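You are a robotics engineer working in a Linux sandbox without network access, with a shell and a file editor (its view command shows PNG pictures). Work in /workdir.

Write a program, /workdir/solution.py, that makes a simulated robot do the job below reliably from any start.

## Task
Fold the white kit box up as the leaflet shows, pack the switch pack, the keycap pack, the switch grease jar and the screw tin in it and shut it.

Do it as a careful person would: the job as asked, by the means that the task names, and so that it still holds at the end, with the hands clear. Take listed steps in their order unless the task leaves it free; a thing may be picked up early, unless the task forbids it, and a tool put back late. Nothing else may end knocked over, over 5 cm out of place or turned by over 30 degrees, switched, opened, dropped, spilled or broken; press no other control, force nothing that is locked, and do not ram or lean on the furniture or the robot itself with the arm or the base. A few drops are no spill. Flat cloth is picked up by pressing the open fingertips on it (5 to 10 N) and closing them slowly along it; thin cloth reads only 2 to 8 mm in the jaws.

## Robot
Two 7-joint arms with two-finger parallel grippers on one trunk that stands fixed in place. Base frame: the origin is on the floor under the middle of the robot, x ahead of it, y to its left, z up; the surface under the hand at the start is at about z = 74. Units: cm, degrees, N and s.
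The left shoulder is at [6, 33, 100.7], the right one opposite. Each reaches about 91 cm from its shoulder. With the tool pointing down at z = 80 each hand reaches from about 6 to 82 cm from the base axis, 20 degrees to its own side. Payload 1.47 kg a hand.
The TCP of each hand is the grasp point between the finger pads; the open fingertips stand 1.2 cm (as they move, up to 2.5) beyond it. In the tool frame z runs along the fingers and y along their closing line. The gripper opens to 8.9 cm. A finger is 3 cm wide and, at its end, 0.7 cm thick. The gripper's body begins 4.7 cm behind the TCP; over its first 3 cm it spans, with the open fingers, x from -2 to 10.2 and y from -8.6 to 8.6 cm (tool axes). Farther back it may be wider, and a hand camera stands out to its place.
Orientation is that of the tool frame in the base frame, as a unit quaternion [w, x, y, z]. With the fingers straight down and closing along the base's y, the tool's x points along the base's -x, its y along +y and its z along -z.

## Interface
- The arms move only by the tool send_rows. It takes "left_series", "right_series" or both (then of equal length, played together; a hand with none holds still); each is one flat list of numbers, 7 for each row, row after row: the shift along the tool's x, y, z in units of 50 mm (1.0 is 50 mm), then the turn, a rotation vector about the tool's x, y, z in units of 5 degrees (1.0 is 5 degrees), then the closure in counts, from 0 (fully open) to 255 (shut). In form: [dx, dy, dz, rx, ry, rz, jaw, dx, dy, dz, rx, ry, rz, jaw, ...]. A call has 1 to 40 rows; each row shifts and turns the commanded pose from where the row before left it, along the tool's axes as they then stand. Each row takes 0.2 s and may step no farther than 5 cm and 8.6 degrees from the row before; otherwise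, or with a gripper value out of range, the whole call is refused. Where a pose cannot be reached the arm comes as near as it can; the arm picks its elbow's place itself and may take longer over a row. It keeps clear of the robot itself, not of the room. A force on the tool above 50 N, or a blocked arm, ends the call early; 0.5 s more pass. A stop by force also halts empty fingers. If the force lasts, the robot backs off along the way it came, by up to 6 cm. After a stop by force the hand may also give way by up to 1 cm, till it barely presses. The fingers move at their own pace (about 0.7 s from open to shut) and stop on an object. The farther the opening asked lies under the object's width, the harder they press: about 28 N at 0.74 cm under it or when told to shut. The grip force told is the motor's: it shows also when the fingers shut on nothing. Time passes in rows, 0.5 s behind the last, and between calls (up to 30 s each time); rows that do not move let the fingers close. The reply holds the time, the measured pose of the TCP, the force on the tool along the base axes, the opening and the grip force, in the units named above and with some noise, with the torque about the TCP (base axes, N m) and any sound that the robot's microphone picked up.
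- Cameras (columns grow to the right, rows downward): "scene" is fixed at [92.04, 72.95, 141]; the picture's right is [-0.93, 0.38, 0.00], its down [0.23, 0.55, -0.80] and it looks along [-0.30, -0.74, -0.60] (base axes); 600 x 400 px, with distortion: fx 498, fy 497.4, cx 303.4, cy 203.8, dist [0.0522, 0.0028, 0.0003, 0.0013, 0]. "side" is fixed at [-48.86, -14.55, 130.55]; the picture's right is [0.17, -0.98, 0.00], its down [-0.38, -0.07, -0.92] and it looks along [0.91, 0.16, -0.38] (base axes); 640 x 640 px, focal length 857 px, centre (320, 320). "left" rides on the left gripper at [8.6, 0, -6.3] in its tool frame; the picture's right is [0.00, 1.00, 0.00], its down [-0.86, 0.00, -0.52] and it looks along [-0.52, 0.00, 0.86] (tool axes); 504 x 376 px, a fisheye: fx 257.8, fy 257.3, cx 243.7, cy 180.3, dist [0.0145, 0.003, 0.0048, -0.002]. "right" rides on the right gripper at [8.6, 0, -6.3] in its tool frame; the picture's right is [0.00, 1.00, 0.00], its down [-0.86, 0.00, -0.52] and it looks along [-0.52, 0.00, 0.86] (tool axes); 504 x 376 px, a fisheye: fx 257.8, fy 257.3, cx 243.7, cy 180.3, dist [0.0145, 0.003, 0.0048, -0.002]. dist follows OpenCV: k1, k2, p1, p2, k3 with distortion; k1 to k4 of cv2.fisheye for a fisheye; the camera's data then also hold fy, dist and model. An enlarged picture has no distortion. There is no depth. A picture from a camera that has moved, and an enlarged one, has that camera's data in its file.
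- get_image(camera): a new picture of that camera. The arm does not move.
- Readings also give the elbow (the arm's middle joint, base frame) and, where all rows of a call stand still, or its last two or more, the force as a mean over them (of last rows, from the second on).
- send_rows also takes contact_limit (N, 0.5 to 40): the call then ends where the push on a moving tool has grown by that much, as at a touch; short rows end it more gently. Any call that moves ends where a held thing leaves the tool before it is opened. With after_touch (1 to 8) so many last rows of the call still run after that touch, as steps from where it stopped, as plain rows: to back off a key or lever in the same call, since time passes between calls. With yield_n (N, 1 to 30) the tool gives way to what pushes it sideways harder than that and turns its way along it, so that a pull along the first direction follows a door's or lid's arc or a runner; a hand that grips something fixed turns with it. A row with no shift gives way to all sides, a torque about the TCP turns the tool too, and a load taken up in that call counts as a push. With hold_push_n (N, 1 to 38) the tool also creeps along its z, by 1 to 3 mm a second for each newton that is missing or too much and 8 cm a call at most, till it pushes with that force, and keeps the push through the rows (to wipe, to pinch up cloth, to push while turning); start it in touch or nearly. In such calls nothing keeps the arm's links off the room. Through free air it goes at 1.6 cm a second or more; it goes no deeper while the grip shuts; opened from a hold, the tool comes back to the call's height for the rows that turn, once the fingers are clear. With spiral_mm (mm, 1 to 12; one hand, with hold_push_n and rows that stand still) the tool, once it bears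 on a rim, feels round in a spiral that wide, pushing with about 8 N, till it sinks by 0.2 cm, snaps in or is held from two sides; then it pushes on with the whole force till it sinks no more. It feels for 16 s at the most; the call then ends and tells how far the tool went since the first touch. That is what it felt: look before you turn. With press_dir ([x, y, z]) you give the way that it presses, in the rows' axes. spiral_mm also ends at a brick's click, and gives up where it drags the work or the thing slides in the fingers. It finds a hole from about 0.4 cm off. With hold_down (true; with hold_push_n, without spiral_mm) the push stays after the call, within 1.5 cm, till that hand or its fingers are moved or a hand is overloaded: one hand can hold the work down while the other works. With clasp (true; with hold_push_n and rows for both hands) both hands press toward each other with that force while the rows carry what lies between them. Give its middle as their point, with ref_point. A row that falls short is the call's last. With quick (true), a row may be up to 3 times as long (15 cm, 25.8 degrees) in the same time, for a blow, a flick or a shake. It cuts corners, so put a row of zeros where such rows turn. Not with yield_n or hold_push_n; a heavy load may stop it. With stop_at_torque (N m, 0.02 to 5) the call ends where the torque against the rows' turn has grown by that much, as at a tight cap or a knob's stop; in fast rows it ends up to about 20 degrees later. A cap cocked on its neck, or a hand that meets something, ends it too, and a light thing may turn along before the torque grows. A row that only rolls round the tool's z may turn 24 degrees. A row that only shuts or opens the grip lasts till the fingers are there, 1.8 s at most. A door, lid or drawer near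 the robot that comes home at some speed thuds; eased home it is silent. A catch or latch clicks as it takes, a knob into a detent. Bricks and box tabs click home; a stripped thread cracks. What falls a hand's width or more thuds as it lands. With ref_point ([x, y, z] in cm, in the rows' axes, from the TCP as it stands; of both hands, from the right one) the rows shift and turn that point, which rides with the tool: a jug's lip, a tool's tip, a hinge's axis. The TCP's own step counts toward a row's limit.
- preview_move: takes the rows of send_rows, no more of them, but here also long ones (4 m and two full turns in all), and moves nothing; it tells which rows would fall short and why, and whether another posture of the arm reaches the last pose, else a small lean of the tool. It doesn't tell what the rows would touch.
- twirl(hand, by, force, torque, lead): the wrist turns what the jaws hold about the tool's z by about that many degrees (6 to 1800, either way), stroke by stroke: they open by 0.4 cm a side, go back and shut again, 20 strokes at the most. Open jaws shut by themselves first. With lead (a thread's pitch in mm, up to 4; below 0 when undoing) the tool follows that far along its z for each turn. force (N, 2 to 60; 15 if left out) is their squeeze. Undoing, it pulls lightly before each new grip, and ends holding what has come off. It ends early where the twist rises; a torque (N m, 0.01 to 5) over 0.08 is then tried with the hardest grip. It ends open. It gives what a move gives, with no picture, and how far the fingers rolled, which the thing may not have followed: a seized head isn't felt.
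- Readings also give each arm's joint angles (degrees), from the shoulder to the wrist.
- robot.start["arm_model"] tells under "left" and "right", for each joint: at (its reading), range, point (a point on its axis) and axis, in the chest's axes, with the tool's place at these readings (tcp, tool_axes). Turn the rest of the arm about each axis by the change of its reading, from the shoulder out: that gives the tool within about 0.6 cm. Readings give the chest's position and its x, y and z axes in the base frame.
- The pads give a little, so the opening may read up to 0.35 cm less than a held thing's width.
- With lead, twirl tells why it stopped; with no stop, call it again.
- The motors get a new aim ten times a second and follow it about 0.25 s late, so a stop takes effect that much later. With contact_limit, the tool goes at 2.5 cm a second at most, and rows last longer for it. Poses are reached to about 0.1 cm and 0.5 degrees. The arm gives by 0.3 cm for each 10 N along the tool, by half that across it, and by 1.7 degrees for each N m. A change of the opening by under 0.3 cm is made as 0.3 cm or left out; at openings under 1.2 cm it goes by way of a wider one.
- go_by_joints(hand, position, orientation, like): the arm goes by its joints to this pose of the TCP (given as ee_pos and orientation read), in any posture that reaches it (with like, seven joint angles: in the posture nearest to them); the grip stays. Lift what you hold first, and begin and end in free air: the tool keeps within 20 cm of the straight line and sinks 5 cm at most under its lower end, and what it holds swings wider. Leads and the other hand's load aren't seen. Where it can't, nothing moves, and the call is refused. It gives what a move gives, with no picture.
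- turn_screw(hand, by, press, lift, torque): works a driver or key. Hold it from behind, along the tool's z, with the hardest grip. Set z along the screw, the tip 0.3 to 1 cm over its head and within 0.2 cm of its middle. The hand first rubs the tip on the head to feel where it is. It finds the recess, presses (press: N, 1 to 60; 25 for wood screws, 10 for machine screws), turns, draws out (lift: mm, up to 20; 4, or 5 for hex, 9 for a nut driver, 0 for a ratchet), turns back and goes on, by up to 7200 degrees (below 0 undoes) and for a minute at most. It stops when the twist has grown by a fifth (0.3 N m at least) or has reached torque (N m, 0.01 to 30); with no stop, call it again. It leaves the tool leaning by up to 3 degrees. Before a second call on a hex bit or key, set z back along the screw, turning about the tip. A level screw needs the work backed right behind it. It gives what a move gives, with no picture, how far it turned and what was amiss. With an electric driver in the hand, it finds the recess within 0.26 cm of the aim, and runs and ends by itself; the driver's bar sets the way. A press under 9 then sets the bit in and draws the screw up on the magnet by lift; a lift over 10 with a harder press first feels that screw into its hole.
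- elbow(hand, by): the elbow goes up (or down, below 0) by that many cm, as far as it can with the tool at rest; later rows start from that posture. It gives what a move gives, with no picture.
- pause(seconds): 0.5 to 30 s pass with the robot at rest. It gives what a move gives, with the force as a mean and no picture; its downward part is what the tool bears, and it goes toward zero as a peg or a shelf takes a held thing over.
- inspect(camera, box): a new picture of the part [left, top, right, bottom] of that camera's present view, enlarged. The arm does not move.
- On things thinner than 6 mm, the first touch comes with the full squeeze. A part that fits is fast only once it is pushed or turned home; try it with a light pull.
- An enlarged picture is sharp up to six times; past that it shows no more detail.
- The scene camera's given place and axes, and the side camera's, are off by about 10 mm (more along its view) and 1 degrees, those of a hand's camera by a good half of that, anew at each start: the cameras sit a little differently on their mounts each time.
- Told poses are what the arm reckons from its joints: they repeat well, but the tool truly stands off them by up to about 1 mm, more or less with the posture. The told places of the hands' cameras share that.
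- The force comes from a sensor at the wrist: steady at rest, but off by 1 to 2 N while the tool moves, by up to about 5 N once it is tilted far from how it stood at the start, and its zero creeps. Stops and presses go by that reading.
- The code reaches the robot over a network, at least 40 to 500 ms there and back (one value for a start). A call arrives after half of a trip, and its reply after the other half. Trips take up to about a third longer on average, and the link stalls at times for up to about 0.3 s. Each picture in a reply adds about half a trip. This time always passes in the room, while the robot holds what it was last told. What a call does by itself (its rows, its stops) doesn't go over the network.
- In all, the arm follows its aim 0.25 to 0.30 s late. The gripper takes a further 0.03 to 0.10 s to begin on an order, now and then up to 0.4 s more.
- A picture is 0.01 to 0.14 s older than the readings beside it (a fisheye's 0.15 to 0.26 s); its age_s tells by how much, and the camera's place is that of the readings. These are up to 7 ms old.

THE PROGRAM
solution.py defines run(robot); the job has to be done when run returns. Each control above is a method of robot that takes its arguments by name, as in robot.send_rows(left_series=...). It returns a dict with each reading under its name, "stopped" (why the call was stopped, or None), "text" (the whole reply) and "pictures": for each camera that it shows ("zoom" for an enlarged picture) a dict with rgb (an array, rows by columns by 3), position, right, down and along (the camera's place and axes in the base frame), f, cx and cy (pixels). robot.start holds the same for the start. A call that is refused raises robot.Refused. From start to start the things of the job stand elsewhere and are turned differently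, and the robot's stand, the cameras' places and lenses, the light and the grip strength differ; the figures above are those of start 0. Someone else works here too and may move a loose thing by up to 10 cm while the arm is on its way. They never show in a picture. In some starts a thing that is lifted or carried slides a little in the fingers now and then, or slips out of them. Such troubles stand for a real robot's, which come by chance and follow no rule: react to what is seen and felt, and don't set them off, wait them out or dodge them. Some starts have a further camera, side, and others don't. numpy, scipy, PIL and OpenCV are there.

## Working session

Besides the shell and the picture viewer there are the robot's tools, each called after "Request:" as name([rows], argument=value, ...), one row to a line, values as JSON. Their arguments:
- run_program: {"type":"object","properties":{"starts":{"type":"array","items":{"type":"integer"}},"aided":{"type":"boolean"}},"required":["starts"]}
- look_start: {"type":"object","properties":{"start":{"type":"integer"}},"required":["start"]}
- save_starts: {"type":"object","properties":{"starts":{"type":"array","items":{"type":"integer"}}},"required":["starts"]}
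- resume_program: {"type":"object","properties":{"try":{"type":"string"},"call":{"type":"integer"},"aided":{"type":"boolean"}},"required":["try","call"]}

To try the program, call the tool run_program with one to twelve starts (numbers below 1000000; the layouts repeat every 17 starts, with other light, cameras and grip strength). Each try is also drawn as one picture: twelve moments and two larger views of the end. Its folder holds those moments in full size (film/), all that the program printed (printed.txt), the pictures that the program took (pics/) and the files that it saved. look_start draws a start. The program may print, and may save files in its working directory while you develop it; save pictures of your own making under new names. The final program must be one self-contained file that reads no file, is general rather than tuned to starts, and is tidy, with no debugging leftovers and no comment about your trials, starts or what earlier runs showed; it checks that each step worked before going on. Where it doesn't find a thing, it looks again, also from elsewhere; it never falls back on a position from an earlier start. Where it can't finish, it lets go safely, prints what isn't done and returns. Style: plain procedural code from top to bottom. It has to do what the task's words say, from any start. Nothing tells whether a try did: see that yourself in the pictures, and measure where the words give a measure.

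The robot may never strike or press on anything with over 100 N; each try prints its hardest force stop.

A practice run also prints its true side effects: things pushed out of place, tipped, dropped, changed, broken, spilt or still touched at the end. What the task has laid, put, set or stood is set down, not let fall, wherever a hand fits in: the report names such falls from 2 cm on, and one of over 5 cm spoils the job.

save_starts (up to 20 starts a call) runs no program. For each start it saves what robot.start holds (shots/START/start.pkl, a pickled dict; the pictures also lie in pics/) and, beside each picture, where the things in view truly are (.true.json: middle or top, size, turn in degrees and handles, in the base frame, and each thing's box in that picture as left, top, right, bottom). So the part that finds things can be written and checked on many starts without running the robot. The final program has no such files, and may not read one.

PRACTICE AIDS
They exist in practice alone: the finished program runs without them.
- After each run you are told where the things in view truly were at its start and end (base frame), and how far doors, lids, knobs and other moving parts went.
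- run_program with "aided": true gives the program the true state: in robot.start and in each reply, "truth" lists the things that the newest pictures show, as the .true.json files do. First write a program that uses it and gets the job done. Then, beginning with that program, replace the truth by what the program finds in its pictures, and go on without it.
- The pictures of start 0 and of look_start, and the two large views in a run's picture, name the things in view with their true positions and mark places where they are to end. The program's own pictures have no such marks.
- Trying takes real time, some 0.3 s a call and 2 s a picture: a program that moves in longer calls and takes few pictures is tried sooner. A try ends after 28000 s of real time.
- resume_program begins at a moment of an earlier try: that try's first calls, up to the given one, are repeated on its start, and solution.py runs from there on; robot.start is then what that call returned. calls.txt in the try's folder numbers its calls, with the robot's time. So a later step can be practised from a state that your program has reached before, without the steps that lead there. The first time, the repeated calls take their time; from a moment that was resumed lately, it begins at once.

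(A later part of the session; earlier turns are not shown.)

Request:
run_program(starts=[28,23,20,30,50,25], aided=true)

```text
start 28: the program ran to its end; ended at 495 s after 246 calls; force stops 0; side effects: none; picture: runs/071_start28/film.png
truly, at the start (base frame, cm): white kit box middle [52.7, -7.2, 74.1], turned -139.0 degrees; switch pack middle [65.8, 9.1, 74.9], turned -143.0 degrees; white kit box inside top [52.8, -7.3, 74.3], turned -139.0 degrees; keycap pack middle [67.2, 19.9, 74.8], turned -39.0 degrees; switch grease jar middle [60.6, 12.9, 75.0], turned -80.0 degrees; screw tin middle [54.8, 16.1, 74.8], turned -49.0 degrees; white kit box right front ear middle [37.5, -8.8, 74.1], turned to -0.0 degrees (shut 90.0, open 0.0); white kit box right side middle [43.2, -15.4, 74.1], turned to 0.0 degrees (shut 90.0, open 0.0); white kit box front wall middle [47.1, -0.7, 74.1], turned to -0.0 degrees (shut 90.0, open 0.0); white kit box wall top middle [45.3, 1.4, 74.1], turned to -0.0 degrees (shut 90.0, open 0.0); white kit box inner wall middle [43.6, 3.4, 74.1], turned to -0.0 degrees (shut 90.0, open 0.0); white kit box right back ear middle [48.8, -21.9, 74.1], turned to 0.0 degrees (shut 90.0, open 0.0); white kit box left front ear middle [56.5, 7.6, 74.1], turned to -0.0 degrees (shut 90.0, open 0.0); white kit box back wall middle [58.3, -13.7, 74.1], turned to -0.0 degrees (shut 90.0, open 0.0); white kit box right lid wing middle [55.1, -27.5, 74.1], turned to 0.0 degrees (shut 90.0, open 0.0); white kit box lid middle [63.6, -19.8, 74.1], turned to -0.0 degrees (shut 90.0, open 0.0)
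truly, at the end (base frame, cm): white kit box middle [37.1, -5.5, 74.1], turned -125.0 degrees; switch pack middle [65.8, 9.1, 74.9], turned -143.0 degrees; white kit box inside top [37.3, -5.6, 74.3], turned -125.0 degrees; keycap pack middle [67.2, 19.9, 74.8], turned -39.0 degrees; switch grease jar middle [60.6, 12.9, 75.0], turned -80.0 degrees; screw tin middle [54.8, 16.1, 74.8], turned -49.0 degrees; white kit box back wall middle [44.1, -10.4, 74.2], turned to 0.1 degrees (shut 90.0, open 0.0); white kit box right back ear middle [38.3, -15.7, 76.6], turned to 67.2 degrees (shut 90.0, open 0.0); white kit box left back ear middle [47.2, -3.1, 76.6], turned to 66.1 degrees (shut 90.0, open 0.0); white kit box inner wall middle [32.6, -2.3, 76.7], turned to 97.5 degrees (shut 90.0, open 0.0); white kit box wall top middle [32.3, -2.1, 79.0], turned to 81.6 degrees (shut 90.0, open 0.0); white kit box right side middle [31.3, -13.8, 76.6], turned to 89.2 degrees (shut 90.0, open 0.0); white kit box front wall middle [32.0, -1.9, 76.6], turned to 89.5 degrees (shut 90.0, open 0.0); white kit box left side middle [42.9, 2.9, 76.6], turned to 89.3 degrees (shut 90.0, open 0.0); white kit box lid middle [50.7, -15.0, 74.2], turned to -0.1 degrees (shut 90.0, open 0.0); white kit box right front ear middle [28.2, -8.1, 76.6], turned to 89.6 degrees (shut 90.0, open 0.0)
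truly, parts that move: white kit box right front ear turns from 90 (shut) to 0 (open) degrees: -0 at the start, -8.2 to 132 on the way, 89.6 at the end; white kit box right side turns from 90 (shut) to 0 (open) degrees: 0 at the start, 0 to 138.5 on the way, 89.2 at the end; white kit box front wall turns from 90 (shut) to 0 (open) degrees: -0 at the start, -0.1 to 90 on the way, 89.5 at the end; white kit box wall top turns from 90 (shut) to 0 (open) degrees: -0 at the start, -0 to 98.1 on the way, 81.6 at the end; white kit box inner wall turns from 90 (shut) to 0 (open) degrees: -0 at the start, -0.3 to 109.3 on the way, 97.5 at the end; white kit box right back ear turns from 90 (shut) to 0 (open) degrees: 0 at the start, -8.1 to 128.9 on the way, 67.2 at the end; white kit box left front ear turns from 90 (shut) to 0 (open) degrees: -0 at the start, -9.1 to 130.2 on the way, 89.6 at the end; white kit box back wall turns from 90 (shut) to 0 (open) degrees: -0 at the start, -0.3 to 0.3 on the way, 0.1 at the end

start 23: the program ran to its end; ended at 586 s after 252 calls; force stops 0; side effects: none; picture: runs/071_start23/film.png
truly, at the start (base frame, cm): white kit box middle [41.3, -9.1, 74.1], turned -146.0 degrees; switch pack middle [59.9, 1.9, 74.9], turned -106.0 degrees; white kit box inside top [41.4, -9.3, 74.3], turned -146.0 degrees; keycap pack middle [59.5, 16.7, 74.8], turned -156.0 degrees; switch grease jar middle [55.4, 9.7, 75.0], turned -143.0 degrees; screw tin middle [71.2, 14.5, 74.8], turned -84.0 degrees; white kit box lid middle [50.6, -22.9, 74.1], turned to -0.0 degrees (shut 90.0, open 0.0); white kit box back wall middle [46.1, -16.2, 74.1], turned to -0.0 degrees (shut 90.0, open 0.0); white kit box lid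 flap middle [54.9, -29.2, 74.1], turned to 0.0 degrees (shut 90.0, open 0.0); white kit box right lid wing middle [41.3, -29.5, 74.1], turned to 0.0 degrees (shut 90.0, open 0.0); white kit box left lid wing middle [60.3, -16.7, 74.1], turned to 0.0 degrees (shut 90.0, open 0.0); white kit box right back ear middle [35.7, -23.2, 74.1], turned to 0.0 degrees (shut 90.0, open 0.0); white kit box left back ear middle [56.5, -9.1, 74.1], turned to 0.0 degrees (shut 90.0, open 0.0); white kit box right side middle [30.9, -16.2, 74.1], turned to 0.0 degrees (shut 90.0, open 0.0); white kit box left side middle [51.7, -2.1, 74.1], turned to 0.0 degrees (shut 90.0, open 0.0); white kit box front wall middle [36.5, -2.0, 74.1], turned to -0.0 degrees (shut 90.0, open 0.0)
truly, at the end (base frame, cm): white kit box middle [37.1, -11.8, 74.1], turned -138.0 degrees; switch pack middle [59.9, 1.9, 74.9], turned -106.0 degrees; white kit box inside top [37.3, -11.9, 74.3], turned -138.0 degrees; keycap pack middle [59.5, 16.7, 74.8], turned -156.0 degrees; switch grease jar middle [55.4, 9.7, 75.0], turned -143.0 degrees; screw tin middle [71.2, 14.5, 74.8], turned -84.0 degrees; white kit box back wall middle [42.9, -18.2, 74.2], turned to 0.1 degrees (shut 90.0, open 0.0); white kit box left back ear middle [47.5, -11.7, 76.6], turned to 67.4 degrees (shut 90.0, open 0.0); white kit box right back ear middle [36.1, -22.1, 76.6], turned to 66.5 degrees (shut 90.0, open 0.0); white kit box inner wall middle [33.4, -7.8, 76.7], turned to 97.3 degrees (shut 90.0, open 0.0); white kit box wall top middle [33.2, -7.5, 79.0], turned to 81.7 degrees (shut 90.0, open 0.0); white kit box left side middle [44.7, -4.9, 76.6], turned to 88.8 degrees (shut 90.0, open 0.0); white kit box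 front wall middle [33.0, -7.3, 76.6], turned to 89.4 degrees (shut 90.0, open 0.0); white kit box right side middle [29.6, -18.7, 76.6], turned to 88.9 degrees (shut 90.0, open 0.0); white kit box lid middle [48.4, -24.1, 74.2], turned to -0.1 degrees (shut 90.0, open 0.0); white kit box left front ear middle [38.6, -2.6, 76.6], turned to 89.6 degrees (shut 90.0, open 0.0)
truly, parts that move: white kit box lid turns from 90 (shut) to 0 (open) degrees: -0 at the start, -0.2 to -0 on the way, -0.1 at the end; white kit box back wall turns from 90 (shut) to 0 (open) degrees: -0 at the start, -0 to 0.7 on the way, 0.1 at the end; white kit box lid flap turns from 90 (shut) to 0 (open) degrees: 0 at the start, 0 to 0 on the way, 0 at the end; white kit box right lid wing turns from 90 (shut) to 0 (open) degrees: 0 at the start, 0 to 0 on the way, 0 at the end; white kit box left lid wing turns from 90 (shut) to 0 (open) degrees: 0 at the start, 0 to 0.1 on the way, 0.1 at the end; white kit box right back ear turns from 90 (shut) to 0 (open) degrees: 0 at the start, -12.5 to 126.6 on the way, 66.5 at the end; white kit box left back ear turns from 90 (shut) to 0 (open) degrees: 0 at the start, -8.3 to 128 on the way, 67.4 at the end; white kit box right side turns from 90 (shut) to 0 (open) degrees: 0 at the start, 0 to 140.5 on the way, 88.9 at the end

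start 20: the program ran to its end; ended at 430 s after 224 calls; force stops 0; side effects: none; picture: runs/071_start20/film.png
truly, at the start (base frame, cm): white kit box middle [54.9, -20.7, 74.1], turned -137.0 degrees; switch pack middle [64.3, -2.8, 74.9], turned -39.0 degrees; white kit box inside top [55.0, -20.8, 74.3], turned -137.0 degrees; keycap pack middle [72.5, 0.6, 74.8], turned -86.0 degrees; switch grease jar middle [54.6, 1.6, 75.0], turned -69.0 degrees; screw tin middle [65.5, 7.3, 74.8], turned -32.0 degrees; white kit box right front ear middle [39.7, -22.8, 74.1], turned to -0.0 degrees (shut 90.0, open 0.0); white kit box front wall middle [49.0, -14.4, 74.1], turned to -0.0 degrees (shut 90.0, open 0.0); white kit box right side middle [45.6, -29.2, 74.1], turned to 0.0 degrees (shut 90.0, open 0.0); white kit box wall top middle [47.2, -12.4, 74.1], turned to -0.0 degrees (shut 90.0, open 0.0); white kit box inner wall middle [45.4, -10.4, 74.1], turned to -0.0 degrees (shut 90.0, open 0.0); white kit box right back ear middle [51.4, -35.5, 74.1], turned to 0.0 degrees (shut 90.0, open 0.0); white kit box back wall middle [60.7, -27.0, 74.1], turned to -0.0 degrees (shut 90.0, open 0.0); white kit box left front ear middle [58.1, -5.8, 74.1], turned to -0.0 degrees (shut 90.0, open 0.0); white kit box left side middle [64.1, -12.2, 74.1], turned to 0.0 degrees (shut 90.0, open 0.0); white kit box right lid wing middle [57.9, -40.9, 74.1], turned to 0.0 degrees (shut 90.0, open 0.0)
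truly, at the end (base frame, cm): white kit box middle [40.2, -14.7, 74.1], turned -129.0 degrees; switch pack middle [64.3, -2.8, 74.9], turned -39.0 degrees; white kit box inside top [40.3, -14.8, 74.3], turned -129.0 degrees; keycap pack middle [72.5, 0.6, 74.8], turned -86.0 degrees; switch grease jar middle [54.6, 1.6, 75.0], turned -69.0 degrees; screw tin middle [65.5, 7.3, 74.8], turned -32.0 degrees; white kit box back wall middle [46.8, -20.1, 74.2], turned to 0.1 degrees (shut 90.0, open 0.0); white kit box left back ear middle [50.3, -13.0, 76.6], turned to 67.3 degrees (shut 90.0, open 0.0); white kit box right back ear middle [40.7, -25.1, 76.6], turned to 66.0 degrees (shut 90.0, open 0.0); white kit box inner wall middle [35.9, -11.3, 76.7], turned to 97.1 degrees (shut 90.0, open 0.0); white kit box wall top middle [35.6, -11.0, 79.0], turned to 81.9 degrees (shut 90.0, open 0.0); white kit box left side middle [46.6, -6.8, 76.6], turned to 89.4 degrees (shut 90.0, open 0.0); white kit box front wall middle [35.4, -10.8, 76.6], turned to 89.5 degrees (shut 90.0, open 0.0); white kit box right side middle [33.8, -22.6, 76.6], turned to 89.4 degrees (shut 90.0, open 0.0); white kit box lid middle [53.1, -25.2, 74.2], turned to -0.2 degrees (shut 90.0, open 0.0); white kit box left front ear middle [40.2, -5.4, 76.6], turned to 89.6 degrees (shut 90.0, open 0.0)
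truly, parts that move: white kit box right front ear turns from 90 (shut) to 0 (open) degrees: -0 at the start, -7.3 to 127.8 on the way, 89.6 at the end; white kit box front wall turns from 90 (shut) to 0 (open) degrees: -0 at the start, -0 to 89.9 on the way, 89.5 at the end; white kit box right side turns from 90 (shut) to 0 (open) degrees: 0 at the start, 0 to 138.1 on the way, 89.4 at the end; white kit box wall top turns from 90 (shut) to 0 (open) degrees: -0 at the start, -0.4 to 98 on the way, 81.9 at the end; white kit box inner wall turns from 90 (shut) to 0 (open) degrees: -0 at the start, -0.1 to 109.2 on the way, 97.1 at the end; white kit box right back ear turns from 90 (shut) to 0 (open) degrees: 0 at the start, -7.3 to 126.9 on the way, 66 at the end; white kit box back wall turns from 90 (shut) to 0 (open) degrees: -0 at the start, -0.4 to 0.3 on the way, 0.1 at the end; white kit box left front ear turns from 90 (shut) to 0 (open) degrees: -0 at the start, -7.4 to 130.5 on the way, 89.6 at the end

start 30: the program ran to its end; ended at 564 s after 277 calls; force stops 0; side effects: none; picture: runs/071_start30/film.png
truly, at the start (base frame, cm): white kit box middle [43.1, -17.9, 74.1], turned -80.0 degrees; switch pack middle [36.7, 7.1, 74.9], turned 129.0 degrees; white kit box inside top [43.3, -17.9, 74.3], turned -80.0 degrees; keycap pack middle [46.4, 5.8, 74.8], turned -97.0 degrees; switch grease jar middle [53.8, 22.8, 75.0], turned 82.0 degrees; screw tin middle [53.0, 5.3, 74.8], turned 20.0 degrees; white kit box back wall middle [51.5, -16.3, 74.1], turned to -0.0 degrees (shut 90.0, open 0.0); white kit box lid middle [59.4, -14.9, 74.1], turned to -0.0 degrees (shut 90.0, open 0.0); white kit box right back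 ear middle [53.7, -28.7, 74.1], turned to 0.0 degrees (shut 90.0, open 0.0); white kit box right lid wing middle [61.8, -26.1, 74.1], turned to 0.0 degrees (shut 90.0, open 0.0); white kit box right side middle [45.4, -30.3, 74.1], turned to 0.0 degrees (shut 90.0, open 0.0); white kit box lid flap middle [66.9, -13.5, 74.1], turned to 0.0 degrees (shut 90.0, open 0.0); white kit box left lid wing middle [57.6, -3.6, 74.1], turned to 0.0 degrees (shut 90.0, open 0.0); white kit box left back ear middle [49.2, -4.0, 74.1], turned to 0.0 degrees (shut 90.0, open 0.0); white kit box front wall middle [34.6, -19.5, 74.1], turned to -0.0 degrees (shut 90.0, open 0.0); white kit box left side middle [40.8, -5.5, 74.1], turned to 0.0 degrees (shut 90.0, open 0.0)
truly, at the end (base frame, cm): white kit box middle [38.8, -15.5, 74.1], turned -118.0 degrees; switch pack middle [46.2, 17.4, 74.9], turned 69.0 degrees; white kit box inside top [38.9, -15.6, 74.3], turned -118.0 degrees; keycap pack middle [42.4, 10.5, 74.8], turned -94.0 degrees; switch grease jar middle [53.8, 22.8, 75.0], turned 82.0 degrees; screw tin middle [53.0, 5.3, 74.8], turned 20.0 degrees; white kit box back wall middle [46.4, -19.5, 74.2], turned to 0.1 degrees (shut 90.0, open 0.0); white kit box left back ear middle [48.5, -11.9, 76.6], turned to 67.1 degrees (shut 90.0, open 0.0); white kit box right back ear middle [41.3, -25.5, 76.6], turned to 66.9 degrees (shut 90.0, open 0.0); white kit box inner wall middle [34.0, -13.0, 76.7], turned to 97.1 degrees (shut 90.0, open 0.0); white kit box wall top middle [33.6, -12.8, 79.0], turned to 81.9 degrees (shut 90.0, open 0.0); white kit box front wall middle [33.3, -12.6, 76.6], turned to 89.4 degrees (shut 90.0, open 0.0); white kit box left side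 middle [43.6, -6.5, 76.6], turned to 88.8 degrees (shut 90.0, open 0.0); white kit box right side middle [34.0, -24.5, 76.6], turned to 88.8 degrees (shut 90.0, open 0.0); white kit box lid middle [53.5, -23.3, 74.2], turned to -0.2 degrees (shut 90.0, open 0.0); white kit box left front ear middle [37.0, -6.4, 76.6], turned to 89.6 degrees (shut 90.0, open 0.0)
truly, parts that move: white kit box back wall turns from 90 (shut) to 0 (open) degrees: -0 at the start, -0.2 to 0.6 on the way, 0.1 at the end; white kit box lid turns from 90 (shut) to 0 (open) degrees: -0 at the start, -0.2 to 0.1 on the way, -0.2 at the end; white kit box right back ear turns from 90 (shut) to 0 (open) degrees: 0 at the start, -9.7 to 127.9 on the way, 66.9 at the end; white kit box right lid wing turns from 90 (shut) to 0 (open) degrees: 0 at the start, 0 to 0 on the way, 0 at the end; white kit box right side turns from 90 (shut) to 0 (open) degrees: 0 at the start, 0 to 139.2 on the way, 88.8 at the end; white kit box lid flap turns from 90 (shut) to 0 (open) degrees: 0 at the start, 0 to 0 on the way, -0 at the end; white kit box left lid wing turns from 90 (shut) to 0 (open) degrees: 0 at the start, 0 to 0.1 on the way, 0.1 at the end; white kit box left back ear turns from 90 (shut) to 0 (open) degrees: 0 at the start, -5.5 to 128.3 on the way, 67.1 at the end
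At the left side: something lies in the fingers' way.

start 50: the program ran to its end; ended at 487 s after 232 calls; force stops 0; side effects: none; picture: runs/071_start50/film.png
truly, at the start (base frame, cm): white kit box middle [49.4, 0.0, 74.1], turned -132.0 degrees; switch pack middle [65.7, 14.8, 74.9], turned -147.0 degrees; white kit box inside top [49.5, -0.1, 74.3], turned -132.0 degrees; keycap pack middle [68.5, 25.3, 74.8], turned -75.0 degrees; switch grease jar middle [74.6, 28.8, 75.0], turned 33.0 degrees; screw tin middle [58.6, 21.8, 74.8], turned -170.0 degrees; white kit box right side middle [40.9, -9.3, 74.1], turned to 0.0 degrees (shut 90.0, open 0.0); white kit box right back ear middle [47.2, -15.0, 74.1], turned to 0.0 degrees (shut 90.0, open 0.0); white kit box back wall middle [55.7, -5.8, 74.1], turned to -0.0 degrees (shut 90.0, open 0.0); white kit box right front ear middle [34.5, -3.4, 74.1], turned to 0.0 degrees (shut 90.0, open 0.0); white kit box front wall middle [43.1, 5.8, 74.1], turned to -0.0 degrees (shut 90.0, open 0.0); white kit box wall top middle [41.0, 7.6, 74.1], turned to -0.0 degrees (shut 90.0, open 0.0); white kit box right lid wing middle [54.1, -19.9, 74.1], turned to 0.0 degrees (shut 90.0, open 0.0); white kit box lid middle [61.6, -11.2, 74.1], turned to 0.0 degrees (shut 90.0, open 0.0); white kit box inner wall middle [39.1, 9.4, 74.1], turned to -0.0 degrees (shut 90.0, open 0.0); white kit box left side middle [57.9, 9.3, 74.1], turned to 0.0 degrees (shut 90.0, open 0.0)
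truly, at the end (base frame, cm): white kit box middle [38.8, -3.5, 74.1], turned -123.0 degrees; switch pack middle [65.7, 14.8, 74.9], turned -147.0 degrees; white kit box inside top [39.0, -3.6, 74.3], turned -123.0 degrees; keycap pack middle [68.5, 25.3, 74.8], turned -75.0 degrees; switch grease jar middle [74.6, 28.8, 75.0], turned 33.0 degrees; screw tin middle [58.6, 21.8, 74.8], turned -170.0 degrees; white kit box back wall middle [46.0, -8.2, 74.2], turned to 0.1 degrees (shut 90.0, open 0.0); white kit box right back ear middle [40.4, -13.7, 76.6], turned to 67.3 degrees (shut 90.0, open 0.0); white kit box left back ear middle [48.8, -0.8, 76.6], turned to 67.4 degrees (shut 90.0, open 0.0); white kit box inner wall middle [34.3, -0.5, 76.7], turned to 98.1 degrees (shut 90.0, open 0.0); white kit box wall top middle [33.9, -0.3, 79.0], turned to 81.0 degrees (shut 90.0, open 0.0); white kit box right side middle [33.3, -12.0, 76.6], turned to 89.3 degrees (shut 90.0, open 0.0); white kit box front wall middle [33.7, -0.1, 76.6], turned to 89.5 degrees (shut 90.0, open 0.0); white kit box left side middle [44.4, 5.0, 76.6], turned to 89.0 degrees (shut 90.0, open 0.0); white kit box lid middle [52.8, -12.6, 74.2], turned to -0.1 degrees (shut 90.0, open 0.0); white kit box right front ear middle [30.0, -6.4, 76.6], turned to 89.6 degrees (shut 90.0, open 0.0)
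truly, parts that move: white kit box right side turns from 90 (shut) to 0 (open) degrees: 0 at the start, 0 to 139.6 on the way, 89.3 at the end; white kit box right back ear turns from 90 (shut) to 0 (open) degrees: 0 at the start, -10.6 to 128.7 on the way, 67.3 at the end; white kit box back wall turns from 90 (shut) to 0 (open) degrees: -0 at the start, -0.1 to 1 on the way, 0.1 at the end; white kit box right front ear turns from 90 (shut) to 0 (open) degrees: 0 at the start, -10.6 to 129.1 on the way, 89.6 at the end; white kit box front wall turns from 90 (shut) to 0 (open) degrees: -0 at the start, -0 to 90 on the way, 89.5 at the end; white kit box wall top turns from 90 (shut) to 0 (open) degrees: -0 at the start, -0.1 to 97.9 on the way, 81 at the end; white kit box right lid wing turns from 90 (shut) to 0 (open) degrees: 0 at the start, 0 to 0 on the way, 0 at the end; white kit box lid turns from 90 (shut) to 0 (open) degrees: 0 at the start, -0.1 to 0 on the way, -0.1 at the end

start 25: the program ran to its end; ended at 484 s after 228 calls; force stops 0; side effects: none; picture: runs/071_start25/film.png
truly, at the start (base frame, cm): white kit box middle [50.3, -27.3, 74.1], turned -149.0 degrees; switch pack middle [65.8, -13.8, 74.9], turned 46.0 degrees; white kit box inside top [50.3, -27.5, 74.3], turned -149.0 degrees; keycap pack middle [80.5, -1.3, 74.8], turned -22.0 degrees; switch grease jar middle [61.8, -1.2, 75.0], turned 152.0 degrees; screw tin middle [68.3, -5.1, 74.8], turned 82.0 degrees; white kit box back wall middle [54.7, -34.7, 74.1], turned to -0.0 degrees (shut 90.0, open 0.0); white kit box lid middle [58.9, -41.6, 74.1], turned to -0.0 degrees (shut 90.0, open 0.0); white kit box left back ear middle [65.4,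 -28.1, 74.1], turned to 0.0 degrees (shut 90.0, open 0.0); white kit box left side middle [61.0, -20.8, 74.1], turned to 0.0 degrees (shut 90.0, open 0.0); white kit box left lid wing middle [68.8, -35.9, 74.1], turned to 0.0 degrees (shut 90.0, open 0.0); white kit box right back ear middle [43.9, -41.1, 74.1], turned to 0.0 degrees (shut 90.0, open 0.0); white kit box right side middle [39.5, -33.8, 74.1], turned to 0.0 degrees (shut 90.0, open 0.0); white kit box front wall middle [45.8, -20.0, 74.1], turned to -0.0 degrees (shut 90.0, open 0.0); white kit box right lid wing middle [49.2, -47.7, 74.1], turned to 0.0 degrees (shut 90.0, open 0.0); white kit box lid flap middle [62.8, -48.1, 74.1], turned to 0.0 degrees (shut 90.0, open 0.0)
truly, at the end (base frame, cm): white kit box middle [40.8, -19.4, 74.1], turned -139.0 degrees; switch pack middle [65.8, -13.8, 74.9], turned 46.0 degrees; white kit box inside top [40.9, -19.5, 74.3], turned -139.0 degrees; keycap pack middle [80.5, -1.3, 74.8], turned -22.0 degrees; switch grease jar middle [61.8, -1.2, 75.0], turned 152.0 degrees; screw tin middle [68.3, -5.1, 74.8], turned 82.0 degrees; white kit box back wall middle [46.4, -25.9, 74.2], turned to 0.1 degrees (shut 90.0, open 0.0); white kit box left back ear middle [51.1, -19.5, 76.6], turned to 67.9 degrees (shut 90.0, open 0.0); white kit box right back ear middle [39.5, -29.7, 76.6], turned to 66.3 degrees (shut 90.0, open 0.0); white kit box inner wall middle [37.2, -15.3, 76.7], turned to 97.6 degrees (shut 90.0, open 0.0); white kit box wall top middle [36.9, -15.0, 79.0], turned to 81.4 degrees (shut 90.0, open 0.0); white kit box left side middle [48.5, -12.7, 76.6], turned to 88.7 degrees (shut 90.0, open 0.0); white kit box front wall middle [36.7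, -14.7, 76.6], turned to 89.5 degrees (shut 90.0, open 0.0); white kit box right side middle [33.1, -26.1, 76.6], turned to 88.8 degrees (shut 90.0, open 0.0); white kit box lid middle [51.7, -31.9, 74.2], turned to -0.1 degrees (shut 90.0, open 0.0); white kit box left front ear middle [42.4, -10.2, 76.6], turned to 89.6 degrees (shut 90.0, open 0.0)
truly, parts that move: white kit box back wall turns from 90 (shut) to 0 (open) degrees: -0 at the start, -0 to 0.6 on the way, 0.1 at the end; white kit box lid turns from 90 (shut) to 0 (open) degrees: -0 at the start, -0.2 to 0.1 on the way, -0.1 at the end; white kit box left back ear turns from 90 (shut) to 0 (open) degrees: 0 at the start, -5.4 to 130.2 on the way, 67.9 at the end; white kit box left side turns from 90 (shut) to 0 (open) degrees: 0 at the start, 0 to 137.1 on the way, 88.7 at the end; white kit box left lid wing turns from 90 (shut) to 0 (open) degrees: 0 at the start, 0 to 0 on the way, 0 at the end; white kit box right back ear turns from 90 (shut) to 0 (open) degrees: 0 at the start, -7.8 to 127.1 on the way, 66.3 at the end; white kit box right side turns from 90 (shut) to 0 (open) degrees: 0 at the start, 0 to 138.3 on the way, 88.8 at the end; white kit box front wall turns from 90 (shut) to 0 (open) degrees: -0 at the start, -0.1 to 92.8 on the way, 89.5 at the end
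```

```bash
cd /workdir; dev/sum.sh 071
```

```text
071_start20 h rs81 h ls81 h lfe67 lbe67 h rfe66 rbe66 h [207 ['stopped in row 3 (left hand): the held thing left the tool; the commanded pose is no] roll(89,94,66) lock(90,82,99) | 
071_start23 h rs83 h ls82 h lfe70 lbe68 h rfe68 rbe67 h roll(89,97,62) lock(90,82,99) | 
071_start25 h rs82 h ls81 h lfe67 lbe68 h rfe68 rbe66 h roll(89,97,60) lock(90,82,99) | 
071_start28 h rs82 h ls82 h lfe68 lbe66 h rfe69 rbe67 h [230 ['stopped in row 5 (left hand): the held thing left the tool; the commanded pose is no] roll(89,95,64) lock(90,82,99) | 
071_start30 h rs82 h t h ls81 h lfe69 lbe67 h rfe67 rbe67 h [259 ['stopped in row 3 (left hand): the held thing left the tool; the commanded pose is no] roll(89,96,64) lock(90,82,98) | At the left side: something lies in the fingers' way.
071_start50 h rs82 h ls82 h lfe68 lbe68 h rfe67 rbe67 h roll(89,96,63) lock(90,81,100) | 
```

```bash
cd /workdir; wc -l src/*.py; cat src/1_motion.py src/2_vision.py
```

```text
  305 src/1_motion.py
  196 src/2_vision.py
  166 src/3_track.py
  324 src/4_fold.py
  269 src/5_pack.py
   66 src/6_shut.py
   34 src/7_run.py
 1360 total
"""Fold the white kit box, pack the four things in it and shut it.

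Places are given in the box's frame, in cm: the origin lies on the table under the middle of the
base, U points to the box's right, V back toward the lid and UP up.
"""
import re
from types import SimpleNamespace

import cv2
import numpy as np
from scipy.ndimage import gaussian_filter1d
from scipy.optimize import least_squares
from scipy.spatial import cKDTree
from scipy.spatial.transform import Rotation

U, V, UP = np.eye(3)
TABLE_Z = 74.0
CARD = 0.3                  # thickness of the card
WALL = 5.05                 # height of the folded walls
OPEN = 8.89                 # widest opening of the jaws
TIP = 2.43                  # the shut fingertips stand this far beyond the TCP
FINGER = 1.5                # half the width of a finger

S = SimpleNamespace()       # the robot, its last reply and all that is known of the scene


class Stuck(Exception):
    """A step could not be done."""


# ---------------------------------------------------------------------------------- geometry

def sin(degrees):
    return np.sin(np.radians(degrees))


def cos(degrees):
    return np.cos(np.radians(degrees))


def unit(vector):
    return np.asarray(vector, float) / np.linalg.norm(vector)


def turn(axis, degrees):
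    return Rotation.from_rotvec(np.radians(degrees) * unit(axis)).as_matrix()


def span(first, last, step):
    """Values from first to last, both included, at most step apart."""
    return np.linspace(first, last, int(np.ceil(abs(last - first) / step)) + 1)


def placed(points, where):
    """Points of a thing that stands on the table at where = (x, y, yaw), in the base frame."""
    return np.asarray(points, float) @ turn(UP, where[2]).T + (where[0], where[1], TABLE_Z)


def local(points, where):
    """The inverse of placed."""
    return (np.asarray(points, float) - (where[0], where[1], TABLE_Z)) @ turn(UP, where[2])


def leaning(toward, degrees):
    """The way the fingers point when the hand leans over toward a side."""
    return -unit(toward) * sin(degrees) - UP * cos(degrees)


def spoke(out, degrees):
    """The direction of a panel that pointed out when flat, once it is folded up by degrees."""
    return out * cos(degrees) + UP * sin(degrees)


def swung(points, hinge, out, degrees):
    """Where points of such a panel get to."""
    return hinge + (points - hinge) @ turn(np.cross(out, UP), degrees).T


def apart(first, second):
    """How far two places (x, y, yaw) of the box differ, in cm at its far parts."""
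    return np.linalg.norm(placed([20 * V, -15 * V], first) - placed([20 * V, -15 * V], second), axis=1).max()


def pose(point, along, camera, at=(0, 0, TIP), where=None):
    """The TCP's pose that puts the tool's point at on a point of the box, or of a thing at where."""
    where = S.box if where is None else where
    z = unit(along)
    x = unit(camera - z * (z @ camera))
    axes = turn(UP, where[2]) @ np.column_stack([x, np.cross(z, x), z])
    return placed(point, where) - axes @ at, axes


def distance(first, second):
    """How far two poses differ, in cm at a point near the tool."""
    return np.linalg.norm(first[0] - second[0]) + 10 * np.linalg.norm(first[1] - second[1])


def tip_length(width):
    """How far the fingertips stand beyond the TCP at an opening."""
    return np.sqrt(5.5 ** 2 - (3.55 - (OPEN - width) / 2) ** 2) - 3.0


# ---------------------------------------------------------------------------------- the arms

def measured(hand):
    w, x, y, z = S.reply[hand + "_orientation"]
    return np.array(S.reply[hand + "_ee_pos"], float), Rotation.from_quat([x, y, z, w]).as_matrix()


def tip(hand, at=(0, 0, TIP)):
    position, axes = measured(hand)
    return local(position + axes @ at, S.box)


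def force(hand):
    return np.array(S.reply[hand + "_ft_force"]) @ turn(UP, S.box[2])


def opening(hand):
    return S.reply[hand + "_grip_width"]


def shoulder(hand):
    return S.chest + S.arms[hand]["point"][0]


def forward(hand, joints):
    """The TCP's position and axes at these joint angles, and the Jacobian there."""
    arm = S.arms[hand]
    axes, shift, points, spins = np.eye(3), S.chest, [], []
    for point, axis, at, angle in zip(arm["point"], arm["axis"], arm["at"], joints):
        points.append(axes @ point + shift)
        spins.append(axes @ axis)
        axes = axes @ turn(axis, angle - at)
        shift = points[-1] - axes @ point
    position = axes @ arm["tcp"] + shift
    jacobian = np.hstack([np.cross(spins, position - np.array(points)), spins]).T
    return position, axes @ np.transpose(arm["tool_axes"]), jacobian


def give(hand):
    """The matrix of how far the tool gives under a force, in cm per N along the base axes."""
    jacobian = forward(hand, S.reply[hand + "_joint angles"])[2][:3]
    return jacobian @ jacobian.T / 80000 + 0.0175 * np.eye(3)


def loaded(hand, goal, load):
    """The pose to command so that the tool stays at goal while load pushes on it."""
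    return (goal[0] - S.give[hand] @ turn(UP, S.box[2]) @ load, *goal[1:])


def reaches(hand, goal):
    """Whether the wrist can get to where this pose needs it, with the arm still a little bent."""
    along = goal[1][:, 2]
    arm = goal[0] - 24.7 * along - shoulder(hand)
    return np.hypot(np.linalg.norm(np.cross(arm, along)) - 7.6, arm @ along) < 63


def in_reach(hand, point, along, camera, where=None):
    """The fingers' direction along, tipped toward the shoulder by as little as reaching a point needs."""
    toward = local(shoulder(hand), S.box if where is None else where) - point
    for degrees in range(0, 46, 3):
        tipped = turn(np.cross(UP, toward), degrees) @ along
        if reaches(hand, pose(point, tipped, camera, where=where)):
            return tipped
    raise Stuck(f"a place is out of the {hand} hand's reach")


def move(hand, poses, step=4.0, degrees=8.0, holding=False, **options):
    """Goes through poses (position, axes[, opening]); returns why it was stopped, or ''."""
    position, axes = S.aim[hand]
    width, rows = S.width[hand], []
    for goal in poses:
        width = goal[2] if len(goal) > 2 else width
        spin = Rotation.from_matrix(axes.T @ goal[1]).as_rotvec()
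        count = max(np.linalg.norm(goal[0] - position) / step, np.degrees(np.linalg.norm(spin)) / degrees)
        for part in np.linspace(0, 1, max(1, int(np.ceil(count - 1e-6))) + 1)[1:]:
            rows.append((position + (goal[0] - position) * part,
                         axes @ Rotation.from_rotvec(spin * part).as_matrix(), width))
        position, axes = goal[:2]
    for first in range(0, len(rows), 40):
        series = []
        for position, axes, width in rows[first:first + 40]:
            before, frame = S.aim[hand]
            spin = Rotation.from_matrix(frame.T @ axes).as_rotvec(degrees=True)
            closure = np.clip(round(255 * (1 - width / OPEN)), 0, 255)
            series += [*((position - before) @ frame / 5), *(spin / 5), closure]
            S.aim[hand], S.width[hand] = (position, axes), width
        S.reply = S.robot.send_rows(**{hand + "_series": [float(n) for n in series]}, **options)
        S.clicks += sum(line.count("click") for line in S.reply["text"].splitlines() if line.startswith("heard"))
        why = S.reply["stopped"] or ("out of reach" if "out of reach" in S.reply["text"] else "")
        if why:
            S.aim[hand] = measured(hand)
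            if "passed its limit" in why or "blocked" in why:
                raise Stuck(f"the {hand} hand ran into something")
            if why == "out of reach" or ("left the tool" in why and not holding):
                row = first + int(re.search(r"row (\d+)", S.reply["stopped"] or S.reply["text"])[1]) - 1
                if why != "out of reach":
                    return move(hand, rows[row:], step, degrees, **options)
                if distance(S.aim[hand], rows[row]) < 1.5:
                    return move(hand, rows[row + 1:], step, degrees, holding, **options)
            return why
    return ""


def shift(hand, by, **options):
    position, axes = S.aim[hand]
    return move(hand, [(position + turn(UP, S.box[2]) @ by, axes)], **options)


def jaws(hand, width):
    if width != S.width[hand]:
        move(hand, [(*S.aim[hand], width)])


def route(hand, start, goal):
    """Poses from start to goal, rolling the way round that keeps the last joint in its range."""
    swing = Rotation.align_vectors([goal[1][:, 2]], [start[1][:, 2]])[0]
    roll = Rotation.from_matrix((swing.as_matrix() @ start[1]).T @ goal[1]).as_rotvec(degrees=True)[2]
    ways = []
    for angle in (roll, roll - np.copysign(360, roll)):
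        count = max(abs(angle) / 7.5, np.linalg.norm(goal[0] - start[0]) / 4, swing.magnitude() / 0.1)
        poses = [(start[0] + (goal[0] - start[0]) * part,
                  Rotation.from_rotvec(swing.as_rotvec() * part).as_matrix() @ start[1] @ turn(UP, angle * part))
                 for part in np.linspace(0, 1, int(count * 1.15) + 2)[1:]]
        joints = np.array(S.reply[hand + "_joint angles"], float)
        for position, axes in poses + poses[-1:]:
            now, frame, jacobian = forward(hand, joints)
            jacobian[3:] *= 20
            error = np.r_[position - now, 20 * Rotation.from_matrix(axes @ frame.T).as_rotvec()]
            joints += np.degrees(jacobian.T @ np.linalg.solve(jacobian @ jacobian.T + 4 * np.eye(6), error))
        ways.append((abs(joints[6]), poses))
        if abs(joints[6]) < 160:
            break
    return min(ways, key=lambda way: way[0])[1]


def unfold_arm(hand, goal):
    """Goes by the joints to a pose high in free air, in the plain posture with the elbow up."""
    ahead, camera = (np.degrees(np.arctan2(y, x)) for x, y, _ in (goal[0] - shoulder(hand), goal[1][:, 0]))
    side = 1 if hand == "left" else -1
    like = [-side * ahead, 10, 0, 120, 0, 50, side * ((camera - ahead + 180) % 360 - 180)]
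    quaternion = np.roll(Rotation.from_matrix(goal[1]).as_quat(), 1)
    try:
        S.reply = S.robot.go_by_joints(hand=hand, position=goal[0].tolist(), orientation=quaternion.tolist(),
                                       like=[float(angle) for angle in like])
    except S.robot.Refused:
        pass
    S.aim[hand] = measured(hand)


def travel(hand, goal, height=12, **options):
    """Rises to a height over the table, goes across and comes down on a pose in free air."""
    for again in (False, True):
        start, above = [(np.r_[position[:2], max(position[2], TABLE_Z + height)], axes)
                        for position, axes in (S.aim[hand], goal[:2])]
        down = [(np.r_[goal[0][:2], z], goal[1]) for z in span(above[0][2], goal[0][2], 2.5)]
        why = move(hand, [start, start] + route(hand, start, above) + down + [goal[:2]], 4.9, 8.5, **options)
        if "left the tool" in why:
            return why
        S.aim[hand] = measured(hand)
        wound_up = abs(S.reply[hand + "_joint angles"][2]) > 30
        if not why and (again or not wound_up):
            if distance(S.aim[hand], goal) > 0.15:
                move(hand, [goal[:2]])
            S.give[hand] = give(hand)
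            return ""
        if again or why not in ("", "out of reach"):
            raise Stuck(f"the {hand} hand could not get to its place ({why})")
        high = (np.r_[S.aim[hand][0][:2], max(S.aim[hand][0][2], TABLE_Z + 22)], S.aim[hand][1])
        move(hand, [high])
        unfold_arm(hand, S.aim[hand])


def touch(hand, depth, limit=2.5, **options):
    """Lowers the hand till it touches something, slowly where that is due at depth; tells whether it did."""
    position, axes = S.aim[hand]
    steps = [*span(0, max(0, depth - 0.7), 0.45)[1:], *span(max(0, depth - 0.55), depth + 0.8, 0.16)]
    return bool(move(hand, [(position - UP * step, axes) for step in steps], contact_limit=limit, **options))


def bear_down(hand, newtons):
    """Presses straight down and keeps pressing while the other hand works."""
    way = -unit(give(hand) @ UP)
    move(hand, [S.aim[hand]] * 5, hold_push_n=float(newtons * -way[2]), hold_down=True,
         press_dir=[float(n) for n in way @ S.aim[hand][1]])
    S.give[hand] = give(hand)
    S.aim[hand] = loaded(hand, measured(hand), UP * (force(hand) @ UP))


def lift_off(hand, height=2):
    """Takes the load off the tool the way it was put on, then raises it."""
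    position, axes = measured(hand)
    move(hand, [(position, axes), (position + UP * height, axes)], step=1)
    S.aim[hand] = measured(hand)


def wake(robot):
    S.robot, S.reply = robot, robot.start
    S.arms, S.chest = robot.start["arm_model"], np.array(robot.start["chest position"], float)
    S.aim = {hand: measured(hand) for hand in ("left", "right")}
    S.give = {hand: give(hand) for hand in S.aim}
    S.width = {hand: OPEN for hand in S.aim}
    S.mount = {hand: np.zeros(6) for hand in S.aim}
    S.box, S.table, S.depth, S.clicks = np.zeros(3), np.zeros(3), np.inf, 0


# ---------------------------------------------------------------------------------- seeing

def tint(picture):
    """A camera's colour cast: the colour of the brightest parts of its picture, which are white card."""
    rgb = cv2.blur(picture["rgb"], (5, 5)).reshape(-1, 3)
    return np.median(rgb[rgb.min(axis=1) >= np.percentile(rgb.min(axis=1), 93)], axis=0)


def photograph(hand):
    move(hand, [S.aim[hand]])
    picture = S.robot.get_image(camera=hand)["pictures"][hand]
    return dict(picture, hand=hand, rgb=np.float32(picture["rgb"] * (200 / S.tint[hand])))


def eye(picture):
    """Where a hand's camera truly stood, and its axes."""
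    axes = np.column_stack([picture["right"], picture["down"], picture["along"]])
    mount = S.mount[picture["hand"]]
    return picture["position"] + axes @ mount[:3], axes @ Rotation.from_rotvec(mount[3:], degrees=True).as_matrix()


def colours(picture, points):
    """What a picture shows at an array of points in the base frame; black outside it."""
    position, axes = eye(picture)
    x, y, z = np.moveaxis((points - position) @ axes, -1, 0)
    off_axis = np.hypot(x, y) + 1e-9
    angle = np.minimum(np.arctan2(off_axis, z), 1.4)
    scale = angle * np.polyval([*picture["dist"][::-1], 1], angle ** 2) / off_axis
    columns, rows = picture["cx"] + picture["f"] * x * scale, picture["cy"] + picture["fy"] * y * scale
    return cv2.remap(picture["rgb"], columns.astype("f4"), rows.astype("f4"), cv2.INTER_LINEAR)


def green(rgb):
    """Which of these colours are the table's."""
    return rgb[..., 1] > 1.15 * rgb[..., 0] + 4


def brown(rgb):
    """How much these colours are like the card's cut edge."""
    return (rgb[..., 0] - rgb[..., 2]) / (rgb.mean(axis=-1) + 20)


def grid(middle, radius, cell):
    """A square of points on the table; rows go along y and columns along x."""
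    x, y = np.meshgrid(*2 * [np.arange(-radius, radius + cell / 2, cell)])
    return np.dstack([middle[0] + x, middle[1] + y, np.full(x.shape, TABLE_Z)])


def border(corners, height, sides=(1, -1), cut=False, step=0.7):
    """Points (u, v, height, outward normal, cut) along an edge of the box's right half, or its mirror image.

    A cut edge shows as a brown line; any other as the place where card ends and table begins.
    """
    rows = []
    for first, last in zip(np.array(corners), np.array(corners[1:])):
        du, dv = last - first
        for part in span(0, 1, step / np.hypot(du, dv))[1:-1]:
            rows.append([*(first + (last - first) * part), height, *unit([dv, -du, 0]), cut])
    return np.vstack([np.array(rows) * (side, 1, 1, side, 1, 1, 1) for side in sides])


def blank_outline():
    """The edges of the flat blank, by the part that they belong to."""
    side = [(10.5, -11.87), (13.85, -11.87), (14.78, -9.8), (14.78, -6), (15, -6),
            (15, 5.9), (14.78, 5.9), (14.78, 9.4), (13.75, 11.36), (12.5, 11.36)]
    wing = [(11.43, 12.35), (12.45, 13.55), (13.72, 15.85), (13.72, 20), (10, 21.47)]
    return {"front": border([(9.6, -16.3), (9.9, -11.9)], CARD),
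            "right side": border(side, CARD, [1]), "left side": border(side, CARD, [-1]),
            "right wing": border(wing, CARD, [1]), "left wing": border(wing, CARD, [-1]),
            "flap": border([(9.2, 22.3), (8.1, 26.2), (0, 26.2)], CARD)}


def search_box(picture, radius, yaws):
    """The place near the last known one where the box's outline best matches the picture."""
    outline = np.vstack(list(S.outline.values()))
    cells = grid(S.box, radius + 30, 0.5)
    lines = cv2.dilate(np.float32(brown(cv2.blur(picture["rgb"], (3, 3))) > 0.1), np.ones((5, 5)))
    layers = []
    for height, cut in np.unique(outline[:, [2, 6]], axis=0):
        shown = (colours(dict(picture, rgb=lines), cells + UP * height) if cut
                 else green(colours(picture, cells)) | green(colours(picture, cells + UP * height)))
        layers.append((np.float32(shown), outline[(outline[:, 2] == height) & (outline[:, 6] == cut)], cut))
    found = []
    for yaw in yaws:
        score = 0
        for shown, edge, cut in layers:
            kernel = np.zeros((121, 121), "f4")
            for weight, out in ((1, 0 if cut else 0.8), (-1, -0.8)):
                spots = np.rint((edge[:, :3] + out * edge[:, 3:6]) @ turn(UP, yaw).T * 2).astype(int) + 60
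                np.add.at(kernel, (spots[:, 1], spots[:, 0]), weight)
            score = score + cv2.matchTemplate(shown, kernel, cv2.TM_CCORR)
        _, best, _, (column, row) = cv2.minMaxLoc(cv2.GaussianBlur(score, (3, 3), 0))
        found.append((best, *cells[row + 60, column + 60, :2], yaw))
    return np.array(max(found)[1:])


def sightings(picture, reach):
    """Rays (camera axes) to the edges that show within reach of the outline, with its points and normals."""
    outline = np.vstack(list(S.outline.values()))
    points, normals, cut = outline[:, :3], outline[:, 3:6], outline[:, 6] > 0
    position, axes = eye(picture)
    points[~cut & (np.sum((local(position, S.box) - points) * normals, axis=1) > 0), 2] = 0
    offsets = np.arange(-reach - 0.48, reach + 0.5, 0.04)
    lines = placed(points[:, None] + offsets[:, None] * normals[:, None], S.box)
    rgb, index = colours(picture, lines), np.arange(len(points))
    signal = np.where(cut[:, None], brown(gaussian_filter1d(rgb, 2.5, axis=1)),
                      gaussian_filter1d(rgb[..., 1] - rgb[..., 0], 3, axis=1, order=1))
    step = np.argmax(signal[:, 12:-12], axis=1) + 12
    inside, outside = rgb[index, step - 11], rgb[index, step + 11]
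    beside = np.maximum(0, np.maximum(brown(inside), brown(outside)))
    good = np.where(cut, (signal[index, step] > beside + 0.055) & (inside[:, 0] > 45),
                    green(outside) & ~green(inside) & (inside[:, 0] > outside[:, 0]))
    return ((lines[index, step] - position) @ axes)[good], points[good], normals[good]


def misses(picture, rays, points, normals):
    """How far the sightings lie outside the outline."""
    position, axes = eye(picture)
    rays = rays @ axes.T
    hits = position + rays * ((TABLE_Z + points[:, 2] - position[2]) / rays[:, 2])[:, None]
    return np.sum((local(hits, S.box) - points) * normals, axis=1)


def fit_box(pictures, hand=None):
    """Fits the box's place, and the mount of that hand's camera, to pictures.

    Returns for each picture how many sightings bear the fit out, across the box and along it.
    """
    def errors(values):
        S.box = values[:3]
        if hand:
            S.mount[hand] = values[3:]
        return np.concatenate([(values[:3] - before) * 0.05, values[3:] * 0.05]
                              + [misses(picture, *sights) for picture, sights in zip(pictures, seen)])

    before = S.box
    for reach in (1.6, 1.6, 0.9, 0.5, 0.4) if hand else (0.9, 0.5, 0.4):
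        seen = [sightings(picture, reach) for picture in pictures]
        guess = np.r_[S.box, S.mount[hand] if hand else []]
        errors(least_squares(errors, guess, loss="cauchy", f_scale=reach / 4).x)
    return np.array([np.sum(sights[2][abs(misses(picture, *sights)) < 0.15, :2] ** 2, axis=0)
                     for picture, sights in zip(pictures, seen)])


def fold_angle(picture, edge_at, angles):
    """The angle at which a panel's brown cut edge, with the points edge_at(angle), shows; 0 if at none."""
    rgb = colours(picture, placed([edge_at(angle) for angle in angles], S.box))
    shown = gaussian_filter1d(np.median(cv2.dilate(brown(rgb), np.ones((3, 1))), axis=1), 1.5)
    return angles[shown.argmax()] if shown.max() > max(0.055, np.percentile(shown, 70) + 0.07) else 0


def survey_table(pictures):
    """Finds the table's frame (from its front right corner), its depth and the spots that things take up."""
    cells = grid(S.box, 60, 0.5)
    spots = local(cells, S.box)
    blank = np.zeros(cells.shape[:2], "u1")
    corners = (placed(np.vstack(list(S.outline.values()))[:, :3], S.box) - cells[0, 0])[:, :2] * 2
    cv2.fillConvexPoly(blank, cv2.convexHull(np.rint(corners).astype("i4")), 1)
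    blank = cv2.dilate(blank, np.ones((5, 5)))
    bare = np.any([green(colours(picture, cells)) for picture in pictures], axis=0)
    bare = cv2.morphologyEx(np.uint8(bare & (np.linalg.norm(spots, axis=2) < 60)), cv2.MORPH_OPEN, np.ones((3, 3)))
    patches = cv2.connectedComponents(bare | blank)[1]
    top = (bare > 0) & (patches == patches[120, 120])
    yaw = S.box[2] + (cv2.minAreaRect(spots[top][:, :2].astype("f4"))[2] + 45) % 90 - 45
    u, v, _ = local(cells[top], (0, 0, yaw)).T
    S.table = np.r_[placed((u.max(), v.min(), 0), (0, 0, yaw))[:2], yaw]
    S.depth = v.max() - v.min()
    taken = cv2.morphologyEx(1 - (bare | blank), cv2.MORPH_OPEN, np.ones((4, 4))) > 0
    taken = local(cells[taken], S.table)
    S.taken = taken[(taken[:, 0] < -2) & (taken[:, 1] > 1.5) & (taken[:, 1] < S.depth - 2), :2]


def work_place():
    """Where the blank is best folded: its front strip over the table's edge, clear of things, in reach."""
    crowd = cKDTree(S.taken)
    swept = np.vstack([*(edge[::4, :3] for edge in blank_outline().values()),
                       [(-18, -6, 0), (-18, 0, 0), (-18, 6, 0), (-17, 18, 0), (-25, 18, 0), (-25, 21, 0), (-19, 24, 0)]])
    borne = np.array([(16.5, 15, 0), (16.5, 20, 0), (-17, -2, 0), (0, 38.2, 0), (-10, -8, 0), (6, -7, 0)])
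    u, v = (values.ravel() for values in np.meshgrid(np.arange(-32, -12, 0.5), np.arange(4, 16, 0.5)))
    middles = np.column_stack([u, v, 0 * u])[:, None]
    found = []
    for yaw in range(-46, 47, 2):
        axes = turn(UP, yaw).T
        spots = middles + borne @ axes
        off = np.maximum(0, np.max([spots[..., 0], -spots[..., 1], spots[..., 1] - S.depth], axis=0))
        strip = np.maximum(0, (middles + np.array([-2, -13, 0]) @ axes)[:, 0, 1])
        gaps = crowd.query((middles + swept @ axes)[..., :2], distance_upper_bound=2)[0]
        cost = 30 * (off.sum(axis=1) + strip) + 10 * np.maximum(0, 2 - gaps).sum(axis=1)
        for hand, best, wrist in (("left", (-6, -55, 0), (-2, -26, 0)), ("right", (42, -12, 0), (17, 5, 0))):
            ways = (middles + np.array([best, wrist]) @ axes - local(shoulder(hand), S.table))[..., :2]
            misfit, room = np.linalg.norm(ways, axis=2).T
            cost += misfit + 4 * np.maximum(0, 24 - room)
        found.append((cost.min(), *placed(middles[cost.argmin(), 0], S.table)[:2], S.table[2] + yaw))
    return np.array(min(found)[1:])
```

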